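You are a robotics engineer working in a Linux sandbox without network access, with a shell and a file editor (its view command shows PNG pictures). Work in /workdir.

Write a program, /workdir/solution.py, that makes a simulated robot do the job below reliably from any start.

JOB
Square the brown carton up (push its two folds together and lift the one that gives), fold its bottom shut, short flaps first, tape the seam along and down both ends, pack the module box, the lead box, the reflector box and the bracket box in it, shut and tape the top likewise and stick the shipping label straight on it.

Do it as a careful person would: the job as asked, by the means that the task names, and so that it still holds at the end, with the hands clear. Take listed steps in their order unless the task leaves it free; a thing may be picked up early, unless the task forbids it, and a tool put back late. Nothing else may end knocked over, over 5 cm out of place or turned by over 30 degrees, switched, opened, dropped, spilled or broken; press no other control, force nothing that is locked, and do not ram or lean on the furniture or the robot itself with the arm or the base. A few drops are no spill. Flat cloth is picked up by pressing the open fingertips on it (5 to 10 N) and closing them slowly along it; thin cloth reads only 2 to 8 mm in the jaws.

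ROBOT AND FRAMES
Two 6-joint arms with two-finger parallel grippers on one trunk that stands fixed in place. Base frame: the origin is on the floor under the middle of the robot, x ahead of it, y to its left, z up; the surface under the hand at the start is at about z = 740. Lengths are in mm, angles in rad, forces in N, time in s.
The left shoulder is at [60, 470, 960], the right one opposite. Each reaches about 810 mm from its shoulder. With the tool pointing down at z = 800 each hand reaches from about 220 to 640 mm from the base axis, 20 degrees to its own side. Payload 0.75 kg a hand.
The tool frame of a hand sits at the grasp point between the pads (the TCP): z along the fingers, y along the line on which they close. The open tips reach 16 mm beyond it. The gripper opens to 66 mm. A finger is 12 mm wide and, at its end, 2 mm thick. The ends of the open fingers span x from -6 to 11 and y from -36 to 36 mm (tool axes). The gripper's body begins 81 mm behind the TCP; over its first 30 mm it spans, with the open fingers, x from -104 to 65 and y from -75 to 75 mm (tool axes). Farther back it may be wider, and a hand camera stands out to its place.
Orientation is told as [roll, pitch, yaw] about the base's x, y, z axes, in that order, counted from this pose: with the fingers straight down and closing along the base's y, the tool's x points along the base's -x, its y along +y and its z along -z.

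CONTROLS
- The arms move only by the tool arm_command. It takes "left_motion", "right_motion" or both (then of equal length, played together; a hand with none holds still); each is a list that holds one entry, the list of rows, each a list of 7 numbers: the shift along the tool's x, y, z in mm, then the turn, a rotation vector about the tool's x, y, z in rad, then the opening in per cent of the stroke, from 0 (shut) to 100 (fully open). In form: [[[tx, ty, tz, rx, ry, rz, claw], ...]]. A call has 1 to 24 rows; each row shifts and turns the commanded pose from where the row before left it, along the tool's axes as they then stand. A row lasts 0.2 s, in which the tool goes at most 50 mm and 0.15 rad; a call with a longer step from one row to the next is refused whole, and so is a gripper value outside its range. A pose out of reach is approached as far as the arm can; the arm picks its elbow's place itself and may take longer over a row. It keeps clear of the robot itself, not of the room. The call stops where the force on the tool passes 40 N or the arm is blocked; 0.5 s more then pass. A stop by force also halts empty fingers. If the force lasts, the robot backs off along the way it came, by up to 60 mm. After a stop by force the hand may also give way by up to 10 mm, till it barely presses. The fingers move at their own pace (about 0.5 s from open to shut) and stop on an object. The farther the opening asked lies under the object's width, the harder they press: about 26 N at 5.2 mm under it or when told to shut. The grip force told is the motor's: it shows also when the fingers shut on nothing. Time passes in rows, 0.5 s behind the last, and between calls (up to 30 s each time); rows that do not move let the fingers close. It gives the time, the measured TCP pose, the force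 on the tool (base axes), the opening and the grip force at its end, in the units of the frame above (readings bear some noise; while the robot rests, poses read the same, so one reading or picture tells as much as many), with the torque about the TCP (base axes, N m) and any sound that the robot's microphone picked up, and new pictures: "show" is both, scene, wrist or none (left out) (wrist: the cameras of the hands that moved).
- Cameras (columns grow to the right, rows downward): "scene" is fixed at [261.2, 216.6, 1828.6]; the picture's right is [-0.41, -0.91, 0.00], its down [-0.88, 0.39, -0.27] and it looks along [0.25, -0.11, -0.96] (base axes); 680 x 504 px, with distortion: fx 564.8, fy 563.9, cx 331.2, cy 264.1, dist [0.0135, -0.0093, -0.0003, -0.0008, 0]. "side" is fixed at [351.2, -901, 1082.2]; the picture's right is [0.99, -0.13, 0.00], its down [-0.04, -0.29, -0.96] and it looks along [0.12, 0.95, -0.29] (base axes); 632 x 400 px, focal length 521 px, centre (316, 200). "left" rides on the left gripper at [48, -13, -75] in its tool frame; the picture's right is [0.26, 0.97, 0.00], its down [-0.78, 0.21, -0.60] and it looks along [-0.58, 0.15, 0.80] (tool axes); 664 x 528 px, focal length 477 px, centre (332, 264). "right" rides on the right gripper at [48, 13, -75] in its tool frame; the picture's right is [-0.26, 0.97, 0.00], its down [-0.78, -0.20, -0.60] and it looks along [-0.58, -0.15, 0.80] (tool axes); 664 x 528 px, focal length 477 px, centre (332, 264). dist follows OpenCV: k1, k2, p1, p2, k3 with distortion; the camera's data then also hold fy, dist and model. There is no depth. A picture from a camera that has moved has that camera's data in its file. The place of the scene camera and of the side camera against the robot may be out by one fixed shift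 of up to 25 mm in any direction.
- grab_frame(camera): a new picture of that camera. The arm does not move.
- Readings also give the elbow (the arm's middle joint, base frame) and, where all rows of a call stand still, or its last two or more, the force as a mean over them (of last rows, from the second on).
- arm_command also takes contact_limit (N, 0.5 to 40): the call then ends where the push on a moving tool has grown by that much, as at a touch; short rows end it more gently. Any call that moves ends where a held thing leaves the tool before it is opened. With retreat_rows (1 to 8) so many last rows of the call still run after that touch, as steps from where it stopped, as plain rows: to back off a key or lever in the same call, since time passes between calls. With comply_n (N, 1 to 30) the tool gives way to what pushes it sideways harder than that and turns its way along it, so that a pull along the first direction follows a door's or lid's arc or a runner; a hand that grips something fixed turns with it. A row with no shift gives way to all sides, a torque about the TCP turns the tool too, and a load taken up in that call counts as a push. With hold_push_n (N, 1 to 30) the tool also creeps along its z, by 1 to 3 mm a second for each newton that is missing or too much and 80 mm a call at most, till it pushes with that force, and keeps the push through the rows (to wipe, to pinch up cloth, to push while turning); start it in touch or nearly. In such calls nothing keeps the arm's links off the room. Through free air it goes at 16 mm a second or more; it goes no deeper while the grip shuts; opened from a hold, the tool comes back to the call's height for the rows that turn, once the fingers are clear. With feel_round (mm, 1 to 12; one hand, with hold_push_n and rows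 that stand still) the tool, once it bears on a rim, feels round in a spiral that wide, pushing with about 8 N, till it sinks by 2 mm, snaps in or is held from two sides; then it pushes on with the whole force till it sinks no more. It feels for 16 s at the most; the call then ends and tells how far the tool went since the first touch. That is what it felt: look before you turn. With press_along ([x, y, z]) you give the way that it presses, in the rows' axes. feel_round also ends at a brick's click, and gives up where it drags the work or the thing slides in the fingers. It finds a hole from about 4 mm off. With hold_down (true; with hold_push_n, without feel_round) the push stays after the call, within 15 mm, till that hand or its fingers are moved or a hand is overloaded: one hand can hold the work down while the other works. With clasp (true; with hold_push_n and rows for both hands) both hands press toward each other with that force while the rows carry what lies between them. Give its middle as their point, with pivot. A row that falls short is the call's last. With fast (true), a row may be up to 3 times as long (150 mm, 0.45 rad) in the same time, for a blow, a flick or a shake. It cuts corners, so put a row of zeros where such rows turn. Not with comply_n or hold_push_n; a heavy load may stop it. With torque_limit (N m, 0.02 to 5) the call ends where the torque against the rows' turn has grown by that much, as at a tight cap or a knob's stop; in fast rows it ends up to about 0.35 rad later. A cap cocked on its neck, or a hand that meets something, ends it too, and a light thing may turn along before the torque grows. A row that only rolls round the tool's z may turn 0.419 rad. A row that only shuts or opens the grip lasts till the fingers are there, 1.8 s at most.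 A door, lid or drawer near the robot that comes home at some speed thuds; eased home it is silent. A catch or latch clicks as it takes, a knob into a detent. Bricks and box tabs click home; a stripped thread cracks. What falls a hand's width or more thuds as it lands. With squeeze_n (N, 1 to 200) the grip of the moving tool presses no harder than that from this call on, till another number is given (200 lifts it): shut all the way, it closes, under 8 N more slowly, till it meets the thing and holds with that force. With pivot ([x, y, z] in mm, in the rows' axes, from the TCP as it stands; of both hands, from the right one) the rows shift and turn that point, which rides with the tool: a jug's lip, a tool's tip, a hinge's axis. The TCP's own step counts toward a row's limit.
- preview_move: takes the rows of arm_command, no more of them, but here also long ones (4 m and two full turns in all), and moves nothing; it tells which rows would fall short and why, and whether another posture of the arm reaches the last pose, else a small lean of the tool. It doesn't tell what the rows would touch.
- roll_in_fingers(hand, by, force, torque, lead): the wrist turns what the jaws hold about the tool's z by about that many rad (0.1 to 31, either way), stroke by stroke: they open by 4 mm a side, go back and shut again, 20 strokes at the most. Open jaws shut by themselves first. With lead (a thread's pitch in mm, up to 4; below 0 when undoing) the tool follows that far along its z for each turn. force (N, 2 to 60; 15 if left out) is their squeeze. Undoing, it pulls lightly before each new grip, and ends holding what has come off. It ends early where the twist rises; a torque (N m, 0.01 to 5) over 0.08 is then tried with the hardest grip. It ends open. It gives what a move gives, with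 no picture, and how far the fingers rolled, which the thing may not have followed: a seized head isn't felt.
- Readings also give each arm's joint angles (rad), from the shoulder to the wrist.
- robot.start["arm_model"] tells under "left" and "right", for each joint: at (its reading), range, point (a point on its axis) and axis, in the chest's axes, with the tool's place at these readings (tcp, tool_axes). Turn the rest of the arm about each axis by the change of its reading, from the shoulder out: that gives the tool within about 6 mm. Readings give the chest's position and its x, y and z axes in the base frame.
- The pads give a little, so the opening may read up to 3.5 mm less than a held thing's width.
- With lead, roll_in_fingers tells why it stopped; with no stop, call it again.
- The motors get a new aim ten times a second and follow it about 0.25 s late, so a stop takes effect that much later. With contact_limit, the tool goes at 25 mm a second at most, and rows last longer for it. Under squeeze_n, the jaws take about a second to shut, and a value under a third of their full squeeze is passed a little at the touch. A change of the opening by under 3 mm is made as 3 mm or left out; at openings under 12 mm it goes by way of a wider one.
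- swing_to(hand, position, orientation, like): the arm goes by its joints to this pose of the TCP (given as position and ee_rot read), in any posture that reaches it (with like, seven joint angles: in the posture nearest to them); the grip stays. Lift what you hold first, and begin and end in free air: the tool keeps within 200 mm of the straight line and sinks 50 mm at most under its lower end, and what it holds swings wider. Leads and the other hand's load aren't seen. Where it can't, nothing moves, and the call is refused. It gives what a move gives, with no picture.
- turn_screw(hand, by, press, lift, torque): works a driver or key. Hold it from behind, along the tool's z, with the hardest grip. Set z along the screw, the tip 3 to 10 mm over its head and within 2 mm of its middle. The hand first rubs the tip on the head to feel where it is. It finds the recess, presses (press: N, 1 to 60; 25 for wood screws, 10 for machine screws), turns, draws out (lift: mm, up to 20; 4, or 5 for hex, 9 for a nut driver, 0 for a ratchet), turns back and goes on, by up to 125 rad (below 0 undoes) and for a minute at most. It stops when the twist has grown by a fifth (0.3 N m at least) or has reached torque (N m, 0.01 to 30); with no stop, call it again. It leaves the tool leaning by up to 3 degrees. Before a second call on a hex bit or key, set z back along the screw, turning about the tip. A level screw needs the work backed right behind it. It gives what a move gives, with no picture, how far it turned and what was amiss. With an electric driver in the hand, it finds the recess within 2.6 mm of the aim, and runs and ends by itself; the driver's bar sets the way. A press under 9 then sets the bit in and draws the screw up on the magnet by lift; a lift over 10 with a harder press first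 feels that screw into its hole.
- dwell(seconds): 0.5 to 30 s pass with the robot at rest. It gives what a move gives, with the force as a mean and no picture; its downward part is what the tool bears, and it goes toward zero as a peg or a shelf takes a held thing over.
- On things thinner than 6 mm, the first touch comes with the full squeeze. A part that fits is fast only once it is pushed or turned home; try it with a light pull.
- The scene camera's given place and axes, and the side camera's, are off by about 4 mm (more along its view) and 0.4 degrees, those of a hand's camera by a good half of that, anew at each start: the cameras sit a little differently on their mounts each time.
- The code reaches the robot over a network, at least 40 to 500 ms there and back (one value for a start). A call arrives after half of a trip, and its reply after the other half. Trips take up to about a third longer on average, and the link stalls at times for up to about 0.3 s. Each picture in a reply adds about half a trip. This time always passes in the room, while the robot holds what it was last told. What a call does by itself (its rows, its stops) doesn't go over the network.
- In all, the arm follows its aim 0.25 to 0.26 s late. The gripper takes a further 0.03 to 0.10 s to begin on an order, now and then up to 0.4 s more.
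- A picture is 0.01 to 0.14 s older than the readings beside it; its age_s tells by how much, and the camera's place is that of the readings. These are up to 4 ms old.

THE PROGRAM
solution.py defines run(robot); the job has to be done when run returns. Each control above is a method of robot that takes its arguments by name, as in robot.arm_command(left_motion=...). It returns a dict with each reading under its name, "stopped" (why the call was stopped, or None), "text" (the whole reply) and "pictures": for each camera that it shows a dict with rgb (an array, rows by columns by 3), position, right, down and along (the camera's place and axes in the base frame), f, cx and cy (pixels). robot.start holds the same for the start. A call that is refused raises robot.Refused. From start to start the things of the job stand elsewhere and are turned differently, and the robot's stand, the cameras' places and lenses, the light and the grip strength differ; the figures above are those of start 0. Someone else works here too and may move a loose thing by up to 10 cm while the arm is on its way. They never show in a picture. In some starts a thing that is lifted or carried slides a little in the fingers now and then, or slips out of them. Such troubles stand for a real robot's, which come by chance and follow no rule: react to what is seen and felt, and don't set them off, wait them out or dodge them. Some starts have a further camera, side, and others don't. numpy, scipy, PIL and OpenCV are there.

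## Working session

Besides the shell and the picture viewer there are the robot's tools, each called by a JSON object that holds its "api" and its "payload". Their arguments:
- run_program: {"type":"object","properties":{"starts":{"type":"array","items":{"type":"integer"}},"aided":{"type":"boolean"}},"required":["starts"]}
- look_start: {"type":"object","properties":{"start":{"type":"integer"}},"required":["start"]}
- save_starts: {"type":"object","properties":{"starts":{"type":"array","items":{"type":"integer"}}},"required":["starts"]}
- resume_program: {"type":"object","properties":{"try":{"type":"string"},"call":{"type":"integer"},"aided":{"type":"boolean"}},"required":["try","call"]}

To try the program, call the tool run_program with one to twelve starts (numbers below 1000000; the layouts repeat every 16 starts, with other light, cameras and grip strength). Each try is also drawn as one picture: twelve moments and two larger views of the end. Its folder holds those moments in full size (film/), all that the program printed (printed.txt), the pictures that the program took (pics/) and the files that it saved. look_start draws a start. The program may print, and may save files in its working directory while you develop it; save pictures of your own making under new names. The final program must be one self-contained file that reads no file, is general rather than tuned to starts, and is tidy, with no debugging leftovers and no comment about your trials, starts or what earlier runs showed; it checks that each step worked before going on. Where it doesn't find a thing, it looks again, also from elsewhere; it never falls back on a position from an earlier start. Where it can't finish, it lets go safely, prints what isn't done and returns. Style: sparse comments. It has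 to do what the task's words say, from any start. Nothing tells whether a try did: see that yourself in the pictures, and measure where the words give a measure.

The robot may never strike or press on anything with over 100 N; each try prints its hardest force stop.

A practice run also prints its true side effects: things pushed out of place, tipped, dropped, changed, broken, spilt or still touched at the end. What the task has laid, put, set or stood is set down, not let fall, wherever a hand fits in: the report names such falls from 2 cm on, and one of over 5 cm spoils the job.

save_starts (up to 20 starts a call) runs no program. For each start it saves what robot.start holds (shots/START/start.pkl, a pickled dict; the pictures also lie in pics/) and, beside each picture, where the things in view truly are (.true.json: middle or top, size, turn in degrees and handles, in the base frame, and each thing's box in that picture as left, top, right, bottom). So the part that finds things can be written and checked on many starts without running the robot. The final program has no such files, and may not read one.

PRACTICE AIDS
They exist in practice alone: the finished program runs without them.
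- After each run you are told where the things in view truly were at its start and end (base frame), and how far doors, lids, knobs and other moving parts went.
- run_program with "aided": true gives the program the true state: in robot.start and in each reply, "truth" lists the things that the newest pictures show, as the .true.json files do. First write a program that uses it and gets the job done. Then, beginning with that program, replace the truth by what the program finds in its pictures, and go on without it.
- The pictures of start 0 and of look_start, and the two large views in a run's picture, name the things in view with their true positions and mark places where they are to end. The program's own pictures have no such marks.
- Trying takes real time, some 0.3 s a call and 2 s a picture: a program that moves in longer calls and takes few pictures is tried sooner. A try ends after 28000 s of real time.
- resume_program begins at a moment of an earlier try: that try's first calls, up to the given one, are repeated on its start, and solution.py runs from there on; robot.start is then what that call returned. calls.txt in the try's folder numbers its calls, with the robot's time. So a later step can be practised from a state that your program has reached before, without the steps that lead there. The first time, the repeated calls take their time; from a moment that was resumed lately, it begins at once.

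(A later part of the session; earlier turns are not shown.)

```bash
cd /workdir; cat > src/a_core.py <<'E'
"""Squares up, tapes, packs, shuts and labels the shipping carton with two soft arms."""
import cv2
import numpy as np
from scipy.ndimage import gaussian_filter1d
from scipy.optimize import least_squares
from scipy.spatial.transform import Rotation

TABLE = 740.0
EX, EY, EZ = np.eye(3)
DOWN = np.diag([-1.0, 1.0, -1.0])
rad = np.radians


class Failed(Exception):
    """A step could not be done."""


# ---------------------------------------------------------------- geometry

def vec(*values):
    return np.array(values, float)


def unit(v):
    return np.asarray(v, float) / np.linalg.norm(v)


def wrap(angle, period=2 * np.pi):
    return (angle + period / 2) % period - period / 2


def rot_x(a):
    c, s = np.cos(a), np.sin(a)
    return np.array([[1, 0, 0], [0, c, -s], [0, s, c]])


def rot_y(a):
    c, s = np.cos(a), np.sin(a)
    return np.array([[c, 0, s], [0, 1, 0], [-s, 0, c]])


def rot_z(a):
    c, s = np.cos(a), np.sin(a)
    return np.array([[c, -s, 0], [s, c, 0], [0, 0, 1]])


def from_rotvec(v):
    return cv2.Rodrigues(np.array(v, float))[0]


def to_rotvec(R):
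    return Rotation.from_matrix(R).as_rotvec()


def pose(p=(0, 0, 0), R=np.eye(3)):
    T = np.eye(4)
    T[:3, :3], T[:3, 3] = R, p
    return T


def inv(T):
    return pose(-T[:3, :3].T @ T[:3, 3], T[:3, :3].T)


def apply(T, points):
    return np.asarray(points, float) @ T[:3, :3].T + T[:3, 3]


def shifted(T, d):
    return pose(T[:3, 3] + d, T[:3, :3])


def nudged(T, x):
    """T moved by x[:3] and turned about its own origin by x[3:], both in base axes."""
    return pose(T[:3, 3] + x[:3], from_rotvec(x[3:6]) @ T[:3, :3])


def planar(x, y, yaw, z=TABLE):
    return pose((x, y, z), rot_z(yaw))


def heading(T):
    return np.arctan2(T[1, 0], T[0, 0])


def blend(A, B, t):
    turn = to_rotvec(A[:3, :3].T @ B[:3, :3])
    return pose(A[:3, 3] + t * (B[:3, 3] - A[:3, 3]), A[:3, :3] @ from_rotvec(t * turn))


def apart(A, B):
    return np.linalg.norm(A[:3, 3] - B[:3, 3]), np.linalg.norm(to_rotvec(A[:3, :3].T @ B[:3, :3]))


def tool_axes(along, across):
    """Tool orientation with the fingers along `along`, closing as near along `across` as can be."""
    z = unit(along)
    x = unit(np.cross(across, z))
    return np.column_stack([x, np.cross(z, x), z])


def line(A, B, step=20.0, turn=0.09):
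    """Poses from A (left out) to B."""
    d, a = apart(A, B)
    n = max(1, int(np.ceil(max(d / step, a / turn))))
    return [blend(A, B, (k + 1) / n) for k in range(n)]


def through(poses, step=20.0, turn=0.09):
    return [T for A, B in zip(poses, poses[1:]) for T in line(A, B, step, turn)]


# ---------------------------------------------------------------- arms

UPPER, FORE, HAND, CRANK = 305.9, 300.0, 199.7, 0.1974
LOW = vec(-3.054, -1.815, 0.035, -3.054, -1.832, -3.054)
HIGH = vec(3.054, 1.221, 3.106, 3.054, 2.199, 3.054)
STROKE = 66.0
# mass (kg) of upper arm, forearm, wrist and hand
MASSES = (0.8, 0.85, 0.15, 0.75)
# joint stiffness in N m per rad
STIFFNESS = vec(60, 80, 110, 20, 30, 10)


def margin(q):
    return min((q - LOW).min(), (HIGH - q).min())


class Arm:
    """Kinematics of one arm, its calibration, and what it was last told."""

    def __init__(self, name, start):
        self.name = name
        self.side = 1 if name == "left" else -1
        model = start["arm_model"][name]
        self.shoulder = vec(*model["point"][1]) + start["chest position"]
        self.calibrate(np.zeros(18))
        self.read(start)
        self.q = np.delete(model["at"], 2)
        self.aim, self.way, self.trim = self.q.copy(), np.zeros(6), np.zeros(6)
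        self.told = self.forward(self.q)
        self.claw = 100.0
        self.mount = inv(self.told) @ camera_pose(start["pictures"][name])

    def calibrate(self, x):
        """x: joint zeros, shift and turn of the arm's foot, shift and turn of its camera."""
        self.zero = x[:6]
        self.foot = pose(self.shoulder + x[6:9], from_rotvec(x[9:12])) @ pose(-self.shoulder)
        self.lens = pose(x[12:15], from_rotvec(x[15:18]))

    def read(self, reply):
        self.q = np.delete(reply[self.name + "_joint angles"], 2)
        self.width = reply[self.name + "_gripper_width"]

    def links(self, q):
        """Joint axes, elbow, wrist and tool orientation of the nominal arm."""
        m = -self.side
        A = rot_z(m * q[0])
        B = A @ rot_y(q[1] + q[2])
        C = B @ rot_z(m * q[3])
        R = C @ rot_y(q[4]) @ rot_z(m * q[5])
        elbow = self.shoulder + UPPER * (A @ rot_y(q[1] + CRANK))[:, 2]
        axes = np.array([m * EZ, A[:, 1], A[:, 1], m * B[:, 2], C[:, 1], m * R[:, 2]])
        return axes, elbow, elbow + FORE * B[:, 2], R

    def forward(self, q):
        _, _, wrist, R = self.links(q)
        return pose(wrist + HAND * R[:, 2], R)

    def backward(self, T):
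        m = -self.side
        d = T[:3, 3] - HAND * T[:3, 2] - self.shoulder
        c = (d @ d - UPPER ** 2 - FORE ** 2) / (2 * UPPER * FORE)
        if abs(c) > 1:
            return []
        bend = np.arccos(c)
        lean = np.arctan2(np.hypot(d[0], d[1]), d[2]) - np.arctan2(FORE * np.sin(bend), UPPER + FORE * c)
        yaw = np.arctan2(d[1], d[0])
        M = (rot_z(yaw) @ rot_y(lean + bend)).T @ T[:3, :3]
        return [vec(m * yaw, lean - CRANK, bend + CRANK, m * np.arctan2(s * M[1, 2], s * M[0, 2]),
                    s * np.arccos(np.clip(M[2, 2], -1, 1)), m * np.arctan2(s * M[2, 1], -s * M[2, 0]))
                for s in (1, -1)]

    def place(self, q=None):
        """True pose of the tool at these joint readings."""
        return self.foot @ self.forward((self.q if q is None else q) + self.zero)

    def goal(self):
        return self.place(self.aim)

    def postures(self, T):
        return [q - self.zero for q in self.backward(inv(self.foot) @ T)]

    def solve(self, T, near):
        """The joint readings for a true pose that go on from `near`; None if out of reach."""
        found = [near + wrap(q - near) for q in self.postures(T)]
        return min(found, key=lambda q: np.abs(q - near).sum()) if found else None

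    def torque(self, q, force, point, first=5):
        """Joint torques (N m) from a force at a point carried by joint `first`."""
        axes, elbow, wrist, _ = self.links(q)
        centres = np.array([self.shoulder, self.shoulder, elbow, wrist, wrist, wrist])
        t = (axes * np.cross(point - centres, force)).sum(1) / 1000
        t[first + 1:] = 0
        return t

    def lag(self, q, way):
        """How far each joint rests from its command, by gravity and by friction against `way`."""
        _, elbow, wrist, R = self.links(q)
        centres = (0.3 * self.shoulder + 0.7 * elbow, 0.4 * elbow + 0.6 * wrist,
                   wrist + 40 * R[:, 2], wrist + R @ (-12, 0, 100))
        t = sum(self.torque(q, -9.81 * m * EZ, c, j) for m, c, j in zip(MASSES, centres, (1, 2, 4, 5)))
        sag = vec(0, 0.3 + 0.13 * t[1], 0.25, 0.55 * t[3], 0.5 * t[4], 0)
        return rad(sag - way * vec(0.17, 0.3 + 0.1 * t[1], 0.65, 0.2, 0.25, 0.2))

    def command_for(self, q, load=()):
        """Takes q as the next aim and gives the pose to tell; load lists (force, point in the tool)."""
        self.way = np.clip(self.way + (q - self.aim) / rad(0.25), -1, 1)
        self.aim = q
        T = self.forward(q)
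        bend = sum(self.torque(q, f, apply(T, p)) for f, p in load) / STIFFNESS
        told = q - self.lag(q, self.way) - bend + self.trim
        return np.clip(told, LOW + vec(0, 0, CRANK + 0.03, 0, 0, 0), HIGH)


def camera_pose(picture):
    return pose(picture["position"], Rotation.from_matrix(
        np.column_stack([picture["right"], picture["down"], picture["along"]])).as_matrix())


class Rig:
    """Moves the arms along true poses and takes calibrated pictures."""

    def __init__(self, robot):
        self.robot = robot
        self.left, self.right = Arm("left", robot.start), Arm("right", robot.start)
        self.arms = (self.left, self.right)
        self.loads = {arm.name: () for arm in self.arms}
        self.scene_error = np.zeros(6)
        self.white = {}

    def call(self, name, **arguments):
        reply = getattr(self.robot, name)(**arguments)
        if "left_position" in reply:
            for arm in self.arms:
                arm.read(reply)
        return reply

    def swing(self, arm, q):
        """A move through free air to these joint readings."""
        before = arm.aim, arm.way, arm.trim
        arm.trim = np.zeros(6)
        told = arm.command_for(q, self.loads[arm.name])
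        T = arm.forward(told)
        try:
            reply = self.call("swing_to", hand=arm.name, position=T[:3, 3].tolist(),
                              orientation=Rotation.from_matrix(T[:3, :3] @ DOWN).as_euler("xyz").tolist(),
                              like=np.insert(told, 2, 0).tolist())
        except self.robot.Refused:
            arm.aim, arm.way, arm.trim = before
            return False
        arm.told = T
        if reply["stopped"]:
            self.resume(arm)
        return not reply["stopped"]

    def resume(self, arm):
        """After a stop, the command lies where the tool has got to."""
        arm.aim, arm.way, arm.trim = arm.q.copy(), np.zeros(6), np.zeros(6)
        arm.told = arm.forward(arm.q)

    def play(self, paths, claws=None, loads=None, **options):
        """Plays true poses, a row each, on one arm or both. claws and loads go by arm and row."""
        n = max(len(path) for path in paths.values())
        told = {}
        for arm, path in paths.items():
            qs = [arm.aim]
            for T in list(path) + [path[-1]] * (n - len(path)):
                q = arm.solve(T, qs[-1])
                if q is None or margin(q) < -0.03:
                    raise Failed(f"the {arm.name} hand cannot reach {T[:3, 3].round()}")
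                qs.append(q)
            told[arm] = qs[1:]
        for arm, qs in told.items():
            extra = (loads or {}).get(arm, [()] * n)
            told[arm] = [arm.forward(arm.command_for(q, tuple(self.loads[arm.name]) + tuple(e)))
                         for q, e in zip(qs, extra)]
        rows = {arm: [] for arm in paths}
        for k in range(n):
            steps = [apart(arm.told, told[arm][k]) for arm in paths]
            parts = max(1, int(np.ceil(max(max(d / 48, a / 0.145) for d, a in steps))))
            for arm in paths:
                begin = arm.told
                if claws and arm in claws:
                    arm.claw = float(claws[arm][min(k, len(claws[arm]) - 1)])
                for j in range(parts):
                    T = blend(begin, told[arm][k], (j + 1) / parts)
                    D = inv(arm.told) @ T
                    rows[arm].append([*D[:3, 3].tolist(), *to_rotvec(D[:3, :3]).tolist(), arm.claw])
                    arm.told = T
        total = len(next(iter(rows.values())))
        size = int(np.ceil(total / np.ceil(total / 24)))
        for k in range(0, total, size):
            reply = self.call("arm_command", **{arm.name + "_motion": [r[k:k + size]] for arm, r in rows.items()},
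                              **options)
            if reply["stopped"]:
                print("stopped:", reply["stopped"])
                for arm in paths:
                    self.resume(arm)
                return False
        return True

    def move(self, arm, *poses, step=25.0, turn=0.1, claw=None):
        path = through([arm.goal(), *poses], step, turn)
        return self.play({arm: path}, None if claw is None else {arm: [claw]})

    def grip(self, arm, opening, **options):
        """Opens or shuts the fingers to so many mm and gives the width they come to."""
        arm.claw = float(np.clip(100 * opening / STROKE, 0, 100))
        self.call("arm_command", **{arm.name + "_motion": [[[0, 0, 0, 0, 0, 0, arm.claw]] * 3]}, **options)
        return arm.width

    def settle(self, *arms, within=1.5, rounds=3):
        """Trims the commands till the free arms rest on their aims."""
        for _ in range(rounds):
            off = [arm for arm in arms if apart(arm.place(), arm.goal())[0] > within]
            if not off:
                break
            for arm in off:
                error = arm.aim - arm.q
                arm.trim = arm.trim + np.clip(error, -0.06, 0.06) * (error * arm.way > -rad(0.02))
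                arm.way = np.where(error * arm.way > -rad(0.02), arm.way,
                                   np.clip(arm.way + error / rad(0.25), -1, 1))
            self.play({arm: [arm.goal()] for arm in off})

    def look(self, arm=None):
        """A picture from an arm's camera or, with no arm, from the scene camera."""
        name = arm.name if arm else "scene"
        picture = self.call("grab_frame", camera=name)["pictures"][name]
        view = View(picture, self.white.get(name))
        if arm:
            view.q = arm.solve(arm.foot @ view.T @ inv(arm.mount), arm.q + arm.zero - arm.zero)
            view.q = arm.q if view.q is None else view.q + arm.zero
            view.T = arm.place(view.q) @ arm.lens @ arm.mount
        else:
            view.T = nudged(view.T, self.scene_error)
        return view
E
cat > src/b_vision.py <<'E'


# ---------------------------------------------------------------- pictures

class View:
    """A picture with its camera."""

    def __init__(self, picture, white=None):
        self.rgb = np.asarray(picture["rgb"], np.float32) * (np.float32(1) if white is None else np.float32(white))
        self.T = camera_pose(picture)
        self.focal = vec(picture["f"], picture.get("fy", picture["f"]))
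        self.centre = vec(picture["cx"], picture["cy"])
        self.dist = picture.get("dist")
        self.q = None

    def project(self, points, T=None):
        Q = apply(inv(self.T if T is None else T), points)
        u = Q[..., :2] / np.maximum(Q[..., 2:], 1.0)
        if self.dist is not None:
            k1, k2, p1, p2, k3 = self.dist
            x, y = u[..., :1], u[..., 1:]
            r = np.minimum(x * x + y * y, 1.5)
            u = u * (1 + r * (k1 + r * (k2 + r * k3))) + np.concatenate(
                [2 * p1 * x * y + p2 * (r + 2 * x * x), p1 * (r + 2 * y * y) + 2 * p2 * x * y], -1)
        return u * self.focal + self.centre

    def rays(self, pixels):
        u = (np.asarray(pixels, float) - self.centre) / self.focal
        if self.dist is not None:
            u = cv2.undistortPoints(u.reshape(-1, 1, 2), np.eye(3), np.asarray(self.dist, float)).reshape(u.shape)
        return np.concatenate([u, np.ones_like(u[..., :1])], -1) @ self.T[:3, :3].T

    def on_plane(self, pixels, z):
        d = self.rays(pixels)
        return self.T[:3, 3] + d * (z - self.T[2, 3]) / d[..., 2:]

    def sample(self, image, pixels, outside=0):
        g = np.clip(pixels, -9, 9000).astype(np.float32)
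        return cv2.remap(image, g[..., 0], g[..., 1], cv2.INTER_LINEAR, borderValue=outside)

    def flatten(self, frame, xs, ys, image=None):
        """The picture as it falls on the frame's xy plane; rows go with xs, columns with ys."""
        X, Y = np.meshgrid(xs, ys, indexing="ij")
        return self.sample(self.rgb if image is None else image,
                           self.project(apply(frame, np.stack([X, Y, 0 * X], -1))))

    def warmth(self):
        return (self.rgb[..., 0] - self.rgb[..., 2]) / (self.rgb.sum(2) + 40)

    def brightness(self):
        return np.log(self.rgb.sum(2) + 30)

    def fingers(self):
        """Where the robot's own dark parts fill the picture."""
        dark = (self.rgb.sum(2) < 190) & (np.abs(self.warmth()) < 0.1)
        dark = cv2.morphologyEx(dark.astype(np.uint8), cv2.MORPH_OPEN, np.ones((15, 15)))
        return cv2.dilate(dark, np.ones((9, 9))).astype(np.float32)


def outline(segments, spacing):
    """Points, directions and kinds along (from, to, kind) segments."""
    P, D, K = [], [], []
    for a, b, kind in segments:
        a, b = vec(*a), vec(*b)
        n = max(2, int(np.linalg.norm(b - a) / spacing) + 1)
        P.append(np.linspace(a, b, n))
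        D += [unit(b - a)] * n
        K += [kind] * n
    return np.vstack(P), np.array(D), np.array(K)


def search(view, T, P, D, reach, score, hidden):
    """Seeks the best score across each point's line. Gives which were found, where, and the normals."""
    u = view.project(P, T)
    t = view.project(P + D, T) - u
    t /= np.linalg.norm(t, axis=1, keepdims=True) + 1e-9
    n = np.column_stack([t[:, 1], -t[:, 0]])
    s = np.arange(-reach - 8, reach + 9)
    grid = u[:, None] + n[:, None] * s[None, :, None]

    def profile(image, outside=0):
        return np.mean([view.sample(image, grid + k * t[:, None], outside) for k in (-3, -1.5, 0, 1.5, 3)], 0)

    value = score(profile)
    value[cv2.dilate((profile(hidden, 1) > 0).astype(np.uint8), np.ones((1, 5))) > 0] = 0
    value[:, :8] = value[:, -8:] = 0
    i = value.argmax(1).clip(1, len(s) - 2)
    a, b, c = (value[np.arange(len(P)), i + k] for k in (-1, 0, 1))
    offset = s[i] + 0.5 * (a - c) / (a - 2 * b + c - 1e-9)
    return (b > 1) & (a > 0) & (c > 0), u + n * offset[:, None], n
E
cat > src/c_calib.py <<'E'


# ---------------------------------------------------------------- calibration on the flat carton

LENGTH, WIDTH, HEIGHT, FLAP = 220.0, 150.0, 101.0, 76.0
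RIM, CREASE = 0, 1


def flat_outline():
    """Rims and creases of the flat carton, from the middle of the wall that it lies on."""
    segments = []
    for s in (1, -1):
        for a, b, kind in [((126.5, -250, 11.5), (126.5, -50, 11.5), RIM), ((126.5, -30, 3), (126.5, 100, 3), RIM),
                           ((120, 107.3, 5), (58, 107.3, 5), RIM), ((58, -257, 11.5), (120, -257, 11.5), RIM),
                           ((42, 110, 6), (8, 110, 6), RIM), ((8, -260.4, 11.5), (42, -260.4, 11.5), RIM),
                           ((56, -40, 11), (116, -40, 11), CREASE), ((8, -40, 11), (40, -40, 11), CREASE),
                           ((50.5, -250, 12), (50.5, -50, 12), CREASE), ((47, -30, 11), (47, 100, 7), CREASE)]:
            a, b = vec(*a) * (s, 1, 1), vec(*b) * (s, 1, 1)
            segments.append((a, b, kind) if s > 0 else (b, a, kind))
    return outline(segments, 14)


FLAT = flat_outline()
FLAT_MIDDLE = vec(0, -75, 8)


def match_flat(view, frame, reaches):
    """Fits the camera to the flat carton at `frame`. Gives the matched points and how well they fit."""
    P, D, kinds = apply(frame, FLAT[0]), FLAT[1] @ frame[:3, :3].T, FLAT[2]
    warmth, brightness, hidden = view.warmth(), view.brightness(), view.fingers()
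    blur = np.clip(2.2 * view.focal[0] / np.linalg.norm(view.T[:3, 3] - frame[:3, 3]), 1.5, 3)

    def score(profile):
        rim = gaussian_filter1d(profile(warmth), 1.5, axis=1, order=1) / 0.02
        crease = gaussian_filter1d(profile(brightness), blur, axis=1, order=2) / 0.0008
        return np.where(kinds[:, None] == RIM, rim, crease)

    x = np.zeros(6)
    for reach in reaches:
        ok, found, n = search(view, nudged(view.T, x), P, D, reach, score, hidden)
        ok &= (kinds == RIM) | (reach < 20)
        if ok.sum() < 20:
            return None
        fit = least_squares(lambda v: np.r_[((view.project(P[ok], nudged(view.T, v)) - found[ok]) * n[ok]).sum(1),
                                            v[:3] / (30 if reach < 20 else 8), v[3:] * 10],
                            x, loss="soft_l1", f_scale=max(1, reach / 10))
        x = fit.x
    good = np.abs(fit.fun[:-6]) < 1.5
    if good.sum() < 70 or good.mean() < 0.75:
        return None
    return FLAT[0][ok][good], found[ok][good], n[ok][good]


def spot_flat(view):
    """The flat carton's frame, roughly, from the scene camera."""
    cell = 4.0
    xs, ys = np.arange(60, 860, cell), np.arange(-560, 560, cell)
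    rgb = view.flatten(pose((0, 0, TABLE + 8)), xs, ys)
    total = rgb.sum(2) + 1
    warm = (rgb[..., 0] - rgb[..., 2]) / total
    green = (rgb[..., 1] - rgb[..., 2]) / total
    card = ((warm > 0.11) & (warm < 0.36) & (green > 0.3 * warm) & (green < 0.75 * warm) & (total > 130))
    card = card.astype(np.float32)
    g = np.arange(-62, 63) * cell
    best = (0, None)
    for yaw in rad(np.arange(-44, 45, 2)):
        u = np.abs(g[:, None] * np.cos(yaw) + g[None] * np.sin(yaw))
        v = np.abs(-g[:, None] * np.sin(yaw) + g[None] * np.cos(yaw))
        inner = (u < 126) & (v < 185)
        kernel = (inner * 2.0 - ((u < 146) & (v < 205))).astype(np.float32) / inner.sum()
        match = cv2.filter2D(card, -1, kernel, borderType=cv2.BORDER_CONSTANT)
        i, j = np.unravel_index(match.argmax(), match.shape)
        if match[i, j] > best[0]:
            best = (match[i, j], planar(xs[i], ys[j], yaw) @ pose((0, -FLAT_MIDDLE[1], 0)))
    return best[1] if best[0] > 0.55 else None


def aim_camera(arm, eye, target, spin):
    """The tool pose that puts the arm's camera at `eye`, looking at `target`."""
    along = unit(target - eye)
    right = unit(np.cross(vec(np.cos(spin), np.sin(spin), 0), along))
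    return pose(eye, np.column_stack([right, np.cross(along, right), along])) @ inv(arm.mount)


def survey_postures(arm, frame, count):
    """Postures that show the flat carton and differ as much as they can."""
    rng = np.random.default_rng(1)
    middle = apply(frame, FLAT_MIDDLE)
    found = []
    for _ in range(4000):
        eye = middle + (rng.uniform(-170, 70), arm.side * rng.uniform(-100, 290), rng.uniform(220, 400))
        T = aim_camera(arm, eye, middle, rng.uniform(-np.pi, np.pi))
        if T[2, 3] < 900 or T[2, 2] > -0.45 or np.linalg.norm(eye - middle) < 310:
            continue
        body = apply(T, [(-104, 0, -110), (0, 0, -200), (0, 0, 0)])
        if body[:, 0].min() < 230 or body[:, 0].max() > middle[0] + 130:
            continue
        found += [q for q in arm.postures(T) if margin(q) > 0.2 and q[2] > 0.55 and abs(q[3]) < 1.45 and q[4] > 0.3]
    if len(found) < count:
        raise Failed("the carton lies out of the hands' sight")
    found = np.array(found)
    scaled = (found - found.mean(0)) / found.std(0)
    chosen = [np.linalg.norm(scaled, axis=1).argmax()]
    while len(chosen) < count:
        chosen.append(np.linalg.norm(scaled[:, None] - scaled[chosen], axis=2).min(1).argmax())
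    return sorted(found[chosen], key=lambda q: q[5])


def adjust(rig, scene, shots, frames):
    """Solves for both arms' errors, the scene camera's and the carton's frames from all matches."""
    arm_spread = np.r_[rad([1.2, 1, 1, 3, 3, 4]), [5] * 3, rad([0.6] * 3), [2] * 3, rad([0.3] * 3)]
    spread = np.r_[arm_spread, arm_spread, [14] * 3, rad([0.45] * 3), [300, 300, 1] * len(frames)]

    def unpack(v):
        x = v * spread
        for k, arm in enumerate(rig.arms):
            arm.calibrate(x[18 * k:18 * k + 18])
        return x[36:42], [nudged(F, np.r_[d[:2], 0, 0, 0, d[2]]) for F, d in zip(frames, x[42:].reshape(-1, 3))]

    def misses(v):
        error, placed = unpack(v)
        out = []
        for arm, view, k, (P, found, n) in shots:
            T = arm.place(view.q) @ arm.lens @ arm.mount if arm else nudged(scene, error)
            out.append(((view.project(apply(placed[k], P), T) - found) * n).sum(1))
        return out

    v = least_squares(lambda v: np.concatenate([0.4 * m for m in misses(v)] + [v]), np.zeros(len(spread)),
                      loss="soft_l1", f_scale=1.0, max_nfev=25).x
    spreads = [float(np.sqrt(np.mean(m ** 2))) for m in misses(v)]
    rig.scene_error, placed = unpack(v)
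    return placed, spreads
E
cat > src/dev.py <<'E'


# ---- development harness
import os, pickle, time, json
np.set_printoptions(precision=1, suppress=True, linewidth=200)
class Counted:
    def __init__(self, robot):
        self._r = robot; self.n = 0; self.start = robot.start; self.Refused = robot.Refused; self.last = robot.start; self.truth = {}
    def __getattr__(self, name):
        f = getattr(self._r, name)
        def g(**k):
            r = f(**k); self.n += 1
            if 'time' in r: self.last = r
            if r.get('pictures'):
                self.truth = {t['name'].replace('brown carton ', ''): t for t in r.get('truth', [])}
            return r
        return g
def checkpoint(job, name):
    rig = job.rig; robot = rig.robot; rig.robot = None
    pickle.dump((robot.n, job), open(f'ck_{name}.pkl', 'wb')); rig.robot = robot
    print(f'== checkpoint {name}: call {robot.n} t {robot.last["time"]}')
def restore(robot, path):
    class U(pickle.Unpickler):
        def find_class(self, m, n): return globals()[n] if n in globals() and isinstance(globals()[n], type) and not m.startswith(('numpy', 'scipy', 'builtins')) else super().find_class(m, n)
    robot.n, job = U(open(path, 'rb')).load(); job.rig.robot = robot
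    return job
E
cat > tmp/e4.py <<'E'
def park(rig, arm):
    T = pose((210, 660 * arm.side, 1080), DOWN)
    return rig.swing(arm, min(arm.postures(T), key=lambda q: abs(q[3])))
def run(robot):
    robot = Counted(robot); rig = Rig(robot)
    for arm in rig.arms: print(park(rig, arm))
    view = rig.look(); scene = view.T
    frame = spot_flat(view); print(frame[:3,3], np.degrees(heading(frame)))
    shots = [(None, view, 0, match_flat(view, frame, (14, 8, 5, 4)))]
    for arm in rig.arms:
        for q in survey_postures(arm, frame, 8):
            if not rig.swing(arm, q): print('refused', q); continue
            rig.call('dwell', seconds=0.5)
            v = rig.look(arm); m = match_flat(v, frame, (80, 50, 30, 16, 8, 6))
            print(arm.name, np.degrees(arm.q - q), m and len(m[0]))
            if m: shots.append((arm, v, 0, m))
        park(rig, arm)
    t = time.time()
    (frame,), sp = adjust(rig, scene, shots, [frame])
    print(frame[:3,3], np.degrees(heading(frame)), np.array(sp), time.time() - t, rig.scene_error[:3], np.degrees(rig.scene_error[3:]))
    for arm in rig.arms: print(np.degrees(arm.zero), apply(arm.foot, arm.shoulder) - arm.shoulder, arm.lens[:3,3])
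E
cat > build.sh <<'E'
#!/bin/bash
# usage: build.sh [extra dev file]
cd /workdir; cat src/[a-z]_*.py > solution.py
if [ -n "$1" ]; then cat src/dev.py "$@" >> solution.py; fi
python3 -m py_compile solution.py
E
chmod +x build.sh; ./build.sh tmp/e4.py
```

```text
(no output)
```

{"api": "run_program", "payload": {"starts": [1,6]}}

```text
start 1: the program ran to its end; ended at 71 s after 53 calls; force stops 0; side effects: none; picture: runs/007_start1/film.png
truly, at the start (base frame, mm): brown carton middle [475.0, 155.0, 742.0], turned -90.0 degrees; module box middle [365.0, 415.0, 758.0], turned -88.0 degrees; brown carton inside top [430.0, 155.0, 818.0], turned -90.0 degrees; lead box middle [509.0, 433.0, 755.0], turned -116.0 degrees; reflector box middle [497.0, 560.0, 751.0], turned -174.0 degrees; bracket box middle [362.0, -408.0, 756.0], turned 43.0 degrees; shipping label middle [605.0, 370.0, 815.0], turned -90.0 degrees; brown carton back bottom flap middle [386.0, 5.0, 751.0], turned to 0.0 degrees (shut 90.0, open 0.0); brown carton back wall middle [475.0, 5.0, 751.0], turned to 178.0 degrees (shut 90.0, open 0.0); brown carton front bottom flap middle [386.0, 155.0, 742.0], turned to 0.0 degrees (shut 90.0, open 0.0); brown carton left bottom flap middle [390.0, 190.0, 748.0], turned to 0.0 degrees (shut 90.0, open 0.0); label feeder middle [631.0, 370.0, 777.0], turned -90.0 degrees; brown carton left wall middle [475.0, 190.0, 748.0], turned to 2.0 degrees (shut 90.0, open 0.0); brown carton back top flap middle [564.0, 5.0, 751.0], turned to 0.0 degrees (shut 90.0, open 0.0); red tape gun middle [504.0, -209.0, 769.0], turned 0.0 degrees; brown carton left top flap middle [560.0, 190.0, 748.0], turned to 0.0 degrees (shut 90.0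, open 0.0)
truly, at the end (base frame, mm): brown carton middle [475.0, 155.0, 742.0], turned -90.0 degrees; module box middle [365.0, 415.0, 758.0], turned -88.0 degrees; brown carton inside top [430.0, 155.0, 818.0], turned -90.0 degrees; lead box middle [509.0, 433.0, 755.0], turned -116.0 degrees; reflector box middle [497.0, 560.0, 751.0], turned -174.0 degrees; bracket box middle [362.0, -408.0, 756.0], turned 43.0 degrees; shipping label middle [605.0, 370.0, 815.0], turned -90.0 degrees
truly, parts that move: brown carton back bottom flap turns from 90 (shut) to 0 (open) degrees: 0 at the start, 0 to 0 on the way, 0 at the end; brown carton back wall turns from 90 (shut) to 0 (open) degrees: 178 at the start, 178 to 178 on the way, 178 at the end; brown carton front bottom flap turns from 90 (shut) to 0 (open) degrees: 0 at the start, 0 to 0 on the way, 0 at the end; brown carton left bottom flap turns from 90 (shut) to 0 (open) degrees: 0 at the start, 0 to 0 on the way, 0 at the end; brown carton left wall turns from 90 (shut) to 0 (open) degrees: 2 at the start, 2 to 2 on the way, 2 at the end; brown carton back top flap turns from 90 (shut) to 0 (open) degrees: 0 at the start, 0 to 0 on the way, 0 at the end; brown carton left top flap turns from 90 (shut) to 0 (open) degrees: 0 at the start, 0 to 0 on the way, 0 at the end; brown carton front top flap turns from 90 (shut) to 0 (open) degrees: 0 at the start, 0 to 0 on the way, 0 at the end
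True
True
[481.4 139.  740. ] 2.0
left [ 0.   0.2 -0.3  0.4 -0.3 -0.5] 126
left [ 0.   0.2  0.3 -0.2 -0.   0.1] 118
left [-0.   0.2 -0.4 -0.1 -0.   0.3] 107
left [-0.1  0.1  0.3 -0.1  0.1 -0.1] 132
left [-0.1  0.1 -0.1  0.2 -0.3 -0.3] 106
left [-0.   0.2  0.2 -0.1 -0.1  0.1] 83
left [-0.   0.2  0.5  0.2 -0.3 -0. ] 127
left [ 0.2  0.  -0.3 -0.3 -0.1  0.2] 136
right [ 0.   0.3 -0.4  0.1  0.3 -0. ] 116
right [-0.   0.1  0.   0.1 -0.2 -0. ] 102
right [-0.1  0.   0.4 -0.4 -0.2  0.2] 118
right [ 0.1  0.  -0.   0.2 -0.1 -0.1] 146
right [ 0.   0.4 -0.5 -0.2  0.2  0.1] 119
right [ 0.   0.1  0.2 -0.  -0.1  0.1] 136
right [ 0.1  0.4 -0.4 -0.2 -0.4  0. ] 92
right [-0.1  0.2  0.1  0.4  0.1 -0.4] 96
[468.9 154.2 740. ] 0.1271214908326429 [0.3 0.6 0.6 0.6 0.5 0.5 0.7 0.5 0.5 0.6 0.8 0.8 0.5 0.9 0.7 1.  0.7] 0.9355041980743408 [-6.1  8.6 -9. ] [ 0.3  0.2 -0.2]
[ 0.2 -0.  -0.5 -1.1  2.   0.1] [-0.4 -2.5 -0.7] [ 0.7 -0.7  1.6]
[ 0.8  0.4  0.2 -2.3  1.5 -4.5] [1.1 1.3 3.7] [-0.8 -0.2  1.4]

start 6: the program ran to its end; ended at 77 s after 53 calls; force stops 0; side effects: none; picture: runs/007_start6/film.png
truly, at the start (base frame, mm): brown carton middle [312.0, 40.0, 742.0], turned -87.0 degrees; module box middle [263.0, 326.0, 758.0], turned -69.0 degrees; brown carton inside top [267.0, 38.0, 818.0], turned -87.0 degrees; lead box middle [422.0, 255.0, 755.0], turned 1.0 degrees; reflector box middle [386.0, 406.0, 751.0], turned -109.0 degrees; bracket box middle [359.0, -483.0, 756.0], turned 117.0 degrees; shipping label middle [520.0, 287.0, 815.0], turned -82.0 degrees; brown carton back wall middle [320.0, -110.0, 751.0], turned to 178.0 degrees (shut 90.0, open 0.0); brown carton back top flap middle [409.0, -105.0, 751.0], turned to 0.0 degrees (shut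 90.0, open 0.0); brown carton front top flap middle [401.0, 45.0, 742.0], turned to 0.0 degrees (shut 90.0, open 0.0); brown carton left wall middle [310.0, 75.0, 748.0], turned to 2.0 degrees (shut 90.0, open 0.0); brown carton left top flap middle [395.0, 80.0, 748.0], turned to 0.0 degrees (shut 90.0, open 0.0); brown carton back bottom flap middle [232.0, -115.0, 751.0], turned to 0.0 degrees (shut 90.0, open 0.0); brown carton front bottom flap middle [223.0, 35.0, 742.0], turned to 0.0 degrees (shut 90.0, open 0.0); brown carton left bottom flap middle [225.0, 70.0, 748.0], turned to 0.0 degrees (shut 90.0, open 0.0); label feeder middle [546.0, 290.0, 777.0], turned -82.0 degrees
truly, at the end (base frame, mm): brown carton middle [312.0, 40.0, 742.0], turned -87.0 degrees; module box middle [263.0, 326.0, 758.0], turned -69.0 degrees; brown carton inside top [267.0, 38.0, 818.0], turned -87.0 degrees; lead box middle [422.0, 255.0, 755.0], turned 1.0 degrees; reflector box middle [386.0, 406.0, 751.0], turned -109.0 degrees; bracket box middle [359.0, -483.0, 756.0], turned 117.0 degrees; shipping label middle [520.0, 287.0, 815.0], turned -82.0 degrees; sensor housing middle [375.0, 900.0, 751.0], turned -80.0 degrees
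truly, parts that move: brown carton back wall turns from 90 (shut) to 0 (open) degrees: 178 at the start, 178 to 178 on the way, 178 at the end; brown carton back top flap turns from 90 (shut) to 0 (open) degrees: 0 at the start, 0 to 0 on the way, 0 at the end; brown carton front top flap turns from 90 (shut) to 0 (open) degrees: 0 at the start, 0 to 0 on the way, 0 at the end; brown carton left wall turns from 90 (shut) to 0 (open) degrees: 2 at the start, 2 to 2 on the way, 2 at the end; brown carton left top flap turns from 90 (shut) to 0 (open) degrees: 0 at the start, 0 to 0 on the way, 0 at the end; brown carton back bottom flap turns from 90 (shut) to 0 (open) degrees: 0 at the start, 0 to 0 on the way, 0 at the end; brown carton front bottom flap turns from 90 (shut) to 0 (open) degrees: 0 at the start, 0 to 0 on the way, 0 at the end; brown carton left bottom flap turns from 90 (shut) to 0 (open) degrees: 0 at the start, 0 to 0 on the way, 0 at the end
True
True
[317.4  27.  740. ] 2.0
left [-0.1  0.4 -0.6  0.1  0.2 -0.1] 97
left [ 0.1  0.1  0.2 -0.2 -0.2  0.4] 121
left [-0.1 -0.1  0.  -0.2 -0.1 -0.2] 120
left [ 0.   0.4 -0.7 -0.1  0.5  0. ] 123
left [ 0.1 -0.   0.2 -0.  -0.2  0.1] 120
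left [ 0.1  0.1 -0.3  0.8 -0.2 -0.3] 86
left [-0.   0.4 -0.7  0.1  0.3  0. ] 84
left [-0.2 -0.1  0.6  0.6 -0.4 -0.7] 110
right [ 0.  -0.   0.3  0.4 -0.  -0.5] 111
right [ 0.  -0.   0.1 -0.1 -0.1 -0.1] 108
right [-0.1 -0.1  0.5  0.  -0.4 -0.2] 98
right [-0.1 -0.1 -0.3  0.2  0.2  0.1] 125
right [-0.1  0.2  0.3  0.1  0.2 -0.1] 91
right [ 0.   0.1 -0.1 -0.2 -0.1 -0.2] 95
right [ 0.1  0.2  0.3  0.5 -0.4 -0. ] 123
right [-0.1  0.1 -0.3  0.1  0.2 -0. ] 103
[309.2  39.3 740. ] 3.0186845241516314 [0.3 0.7 0.5 0.6 0.7 0.5 0.8 0.6 0.6 0.7 0.7 0.8 0.8 0.8 0.6 0.8 0.7] 0.8038442134857178 [ -1.    9.1 -10.9] [0.1 0.1 0.1]
[-0.4  0.1  0.3  2.3 -0.4  1.4] [0.5 1.5 0.2] [-3.2  1.3  3.7]
[-0.4 -0.3  0.4  1.6  0.1  0.6] [-0.4 -2.7  2. ] [-2.5  0.4  2.2]
```

```bash
cd /workdir; cat >> src/c_calib.py <<'E'


def park(rig, arm):
    T = pose((210, 660 * arm.side, 1080), DOWN)
    return rig.swing(arm, min(arm.postures(T), key=lambda q: abs(q[3])))


def calibrate(rig):
    """Calibrates arms and cameras on the flat carton and gives its frame."""
    for arm in rig.arms:
        park(rig, arm)
    view = rig.look()
    scene = view.T
    frame = spot_flat(view)
    shots = [(None, view, 0, match_flat(view, frame, (14, 8, 5, 4)))]
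    for arm in rig.arms:
        for q in survey_postures(arm, frame, 8):
            if rig.swing(arm, q):
                rig.call("dwell", seconds=0.5)
                view = rig.look(arm)
                match = match_flat(view, frame, (80, 50, 30, 16, 8, 6))
                if match:
                    shots.append((arm, view, 0, match))
        park(rig, arm)
    (frame,), _ = adjust(rig, scene, shots, [frame])
    return frame
E
python3 - <<'E'
s=open('/workdir/src/dev.py').read()
i=s.index('def checkpoint')
s=s[:i]+'''def _enc(o):
    if isinstance(o, (list, tuple)): return type(o)(_enc(v) for v in o)
    if isinstance(o, dict): return {k: _enc(v) for k, v in o.items()}
    return o
class _P(pickle.Pickler):
    def persistent_id(self, o):
        if isinstance(o, type) and globals().get(o.__name__) is o and o.__module__ == Counted.__module__: return 'cls:' + o.__name__
        if isinstance(o, Counted): return 'robot'
def checkpoint(job, name):
    robot = job.rig.robot
    _P(open(f'ck_{name}.pkl', 'wb')).dump((robot.n, job))
    print(f'== checkpoint {name}: call {robot.n} t {robot.last["time"]}')
def restore(robot, path):
    class U(pickle.Unpickler):
        def persistent_load(self, k): return robot if k == 'robot' else globals()[k[4:]]
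    n, job = U(open('/workdir/runs/' + path, 'rb')).load()
    if robot is not None: robot.n = n
    return job
class Bag: pass
def keep(name, obj): _P(open(name + '.pkl', 'wb')).dump((0, obj))
def best(arm, T, lim=0.05):
    qs = [q for q in arm.postures(T) if margin(q) > lim]
    return min(qs, key=lambda q: abs(q[3]) + 0.3 * abs(q[5])) if qs else None
def report(arm, tag=''):
    r = RIG.robot.last; P = arm.place(); G = arm.goal()
    print(f'{tag} [{RIG.robot.n}] {arm.name} at', P[:3, 3], 'err', P[:3, 3] - G[:3, 3], 'dq', np.degrees(arm.q - arm.aim), 'F', r[arm.name + '_contact_force'], 'w', arm.width)
def angles(tag=''):
    T = RIG.robot.truth
    print(tag, ' '.join(f"{''.join(w[0] for w in k.split())}={t['now']:.0f}" for k, t in sorted(T.items()) if 'now' in t), [(k, t['centre'], t['yaw'], t['tilt']) for k, t in T.items() if k in ('brown carton', 'red tape gun')])
def snap(*cams):
    tr = {}
    for c in cams or ('scene', 'side'):
        RIG.call('grab_frame', camera=c); tr.update(RIG.robot.truth)
    RIG.robot.truth = tr
'''
open('/workdir/src/dev.py','w').write(s)
E
cat > tmp/e5.py <<'E'
def run(robot):
    global RIG
    robot = Counted(robot); job = Bag(); RIG = rig = job.rig = Rig(robot)
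    job.frame = calibrate(rig); print(job.frame[:3,3])
    checkpoint(job, 'cal')
    arm = rig.right; views = []
    g = job.frame[:3,3] + (29, -364, 29)
    for eye, at in [((0,0,280),(20,0,0)), ((60,-20,220),(100,-30,0)), ((90,-170,130),(120,-40,0)), ((60,100,160),(130,-40,0)), ((110,-40,170),(140,-40,0)), ((150,-160,130),(140,-40,0)),((-100,-150,150),(-70,-20,0)),((-120,-20,200),(-70,-20,0))]:
        qs = [best(arm, aim_camera(arm, g + eye, g + at, s), 0.1) for s in np.arange(0, 6.28, 0.2)]
        qs = [q for q in qs if q is not None and arm.place(q)[2,3] > 820 and q[2] > 0.3]
        if not qs: print('none', eye); continue
        if rig.swing(arm, max(qs, key=lambda q: min(q[2], .8) - 0.1*abs(q[3]))):
            rig.call('dwell', seconds=0.5); views.append(rig.look(arm)); report(arm)
    keep('views', views)
E
./build.sh tmp/e5.py
```

```text
(no output)
```

{"api": "run_program", "payload": {"starts": [13], "aided": true}}

```text
start 13: the program ran to its end; ended at 101 s after 77 calls; force stops 0; side effects: none; picture: runs/008_start13/film.png
truly, at the start (base frame, mm): brown carton middle [425.0, 55.0, 742.0], turned -90.0 degrees; module box middle [305.0, 272.0, 758.0], turned -105.0 degrees; brown carton inside top [380.0, 55.0, 818.0], turned -90.0 degrees; lead box middle [445.0, 244.0, 755.0], turned 174.0 degrees; reflector box middle [401.0, 463.0, 751.0], turned 10.0 degrees; bracket box middle [419.0, -461.0, 756.0], turned 79.0 degrees; shipping label middle [555.0, 270.0, 815.0], turned -90.0 degrees; brown carton back bottom flap middle [336.0, -95.0, 751.0], turned to 0.0 degrees (shut 90.0, open 0.0); brown carton front bottom flap middle [336.0, 55.0, 742.0], turned to 0.0 degrees (shut 90.0, open 0.0); brown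 carton right bottom flap middle [340.0, -130.0, 744.0], turned to -0.0 degrees (shut 90.0, open 0.0); brown carton left bottom flap middle [340.0, 90.0, 748.0], turned to 0.0 degrees (shut 90.0, open 0.0); label feeder middle [581.0, 270.0, 777.0], turned -90.0 degrees; brown carton back wall middle [425.0, -95.0, 751.0], turned to 178.0 degrees (shut 90.0, open 0.0); brown carton right wall middle [425.0, -130.0, 744.0], turned to 2.0 degrees (shut 90.0, open 0.0); brown carton left wall middle [425.0, 90.0, 748.0], turned to 2.0 degrees (shut 90.0, open 0.0); brown carton back top flap middle [514.0, -95.0, 751.0], turned to 0.0 degrees (shut 90.0, open 0.0)
truly, at the end (base frame, mm): module box middle [305.0, 272.0, 758.0], turned -105.0 degrees; brown carton inside top [380.0, 55.0, 818.0], turned -90.0 degrees; lead box middle [445.0, 244.0, 755.0], turned 174.0 degrees; reflector box middle [401.0, 463.0, 751.0], turned 10.0 degrees; bracket box middle [419.0, -461.0, 756.0], turned 79.0 degrees; shipping label middle [555.0, 270.0, 815.0], turned -90.0 degrees; red tape gun middle [454.0, -310.0, 769.0], turned 0.0 degrees; brown carton right bottom flap middle [340.0, -130.0, 744.0], turned to -0.0 degrees (shut 90.0, open 0.0); brown carton right wall middle [425.0, -130.0, 744.0], turned to 2.0 degrees (shut 90.0, open 0.0); brown carton back bottom flap middle [336.0, -95.0, 751.0], turned to 0.0 degrees (shut 90.0, open 0.0); brown carton back wall middle [425.0, -95.0, 751.0], turned to 178.0 degrees (shut 90.0, open 0.0); brown carton right top flap middle [510.0, -130.0, 744.0], turned to -0.0 degrees (shut 90.0, open 0.0); brown carton back top flap middle [514.0, -95.0, 751.0], turned to 0.0 degrees (shut 90.0, open 0.0); brown carton front bottom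 flap middle [336.0, 55.0, 742.0], turned to 0.0 degrees (shut 90.0, open 0.0); brown carton left bottom flap middle [340.0, 90.0, 748.0], turned to 0.0 degrees (shut 90.0, open 0.0); brown carton front top flap middle [514.0, 55.0, 742.0], turned to 0.0 degrees (shut 90.0, open 0.0)
truly, parts that move: brown carton back bottom flap turns from 90 (shut) to 0 (open) degrees: 0 at the start, 0 to 0 on the way, 0 at the end; brown carton front bottom flap turns from 90 (shut) to 0 (open) degrees: 0 at the start, 0 to 0 on the way, 0 at the end; brown carton right bottom flap turns from 90 (shut) to 0 (open) degrees: -0 at the start, -0 to -0 on the way, -0 at the end; brown carton left bottom flap turns from 90 (shut) to 0 (open) degrees: 0 at the start, 0 to 0 on the way, 0 at the end; brown carton back wall turns from 90 (shut) to 0 (open) degrees: 178 at the start, 178 to 178 on the way, 178 at the end; brown carton right wall turns from 90 (shut) to 0 (open) degrees: 2 at the start, 2 to 2 on the way, 2 at the end; brown carton left wall turns from 90 (shut) to 0 (open) degrees: 2 at the start, 2 to 2 on the way, 2 at the end; brown carton back top flap turns from 90 (shut) to 0 (open) degrees: 0 at the start, 0 to 0 on the way, 0 at the end
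[423.7  57.5 740. ]
== checkpoint cal: call 53 t 70.2
 [56] right at [ 461.7 -304.2  959. ] err [-1.4 -0.6 -1.7] dq [ 0.  -0.   0.4 -0.2 -0.1  0.2] F [0.6, -0.2, 3.4] w 65.9
 [59] right at [ 524.2 -330.1  900.5] err [ 0.5 -0.2 -0.4] dq [-0.1  0.1 -0.   0.2 -0.1 -0.1] F [-11.2, -2.5, -2.0] w 65.9
 [62] right at [ 556.5 -419.3  831.9] err [-1.  -1.1 -1.6] dq [ 0.   0.   0.2 -0.4 -0.1 -0.1] F [11.3, 1.2, -2.4] w 65.9
 [65] right at [ 538.7 -259.6  861. ] err [ 0.6 -0.3 -1. ] dq [-0.1  0.4 -0.5 -0.   0.4  0. ] F [-9.9, -6.6, -0.3] w 65.9
 [68] right at [ 574.8 -343.8  849.6] err [ 0.4 -0.7 -1.3] dq [-0.1  0.4 -0.5  0.1  0.3  0. ] F [-3.9, -0.2, 1.4] w 65.9
 [71] right at [ 597.3 -409.7  828.8] err [-1.1  0.3 -1.7] dq [ 0.1  0.   0.2 -0.1 -0.1 -0.2] F [14.9, 1.3, -2.2] w 65.9
 [74] right at [ 366.1 -403.6  849. ] err [-1.5 -0.9 -0.7] dq [ 0.  -0.   0.2 -0.4  0.2  0.5] F [6.6, 1.5, -2.6] w 65.9
 [77] right at [ 350.3 -327.3  882.4] err [0.6 1.  0.6] dq [ 0.1  0.  -0.2  0.   0.1  0.1] F [-6.6, -3.9, -0.4] w 65.9
```

```bash
cd /workdir; cat > tmp/lib.py <<'E'
import glob
for _f in sorted(glob.glob('/workdir/src/[a-z]_*.py')) + ['/workdir/src/dev.py']: exec(compile(open(_f).read(), _f, 'exec'))
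def bgr(a): return np.clip(a, 0, 255).astype(np.uint8)[..., ::-1].copy()
def show(ims, cols, sc=1):
    ims=[cv2.resize(i,None,fx=sc,fy=sc,interpolation=cv2.INTER_AREA) for i in ims]
    H=max(i.shape[0] for i in ims); W=max(i.shape[1] for i in ims)
    ims=[cv2.copyMakeBorder(i,0,H-i.shape[0],0,W-i.shape[1],0) for i in ims]
    while len(ims)%cols: ims.append(np.zeros_like(ims[0]))
    cv2.imwrite('/workdir/tmp/m.png',np.vstack([np.hstack(ims[i:i+cols]) for i in range(0,len(ims),cols)]))
E
python3 - <<'E'
exec(open('/workdir/tmp/lib.py').read())
V=restore(None,'008_start13/views.pkl')
show([bgr(255*(v.rgb/255)**0.7) for v in V[1:7]],3)
E
```

```text
(no output)
```

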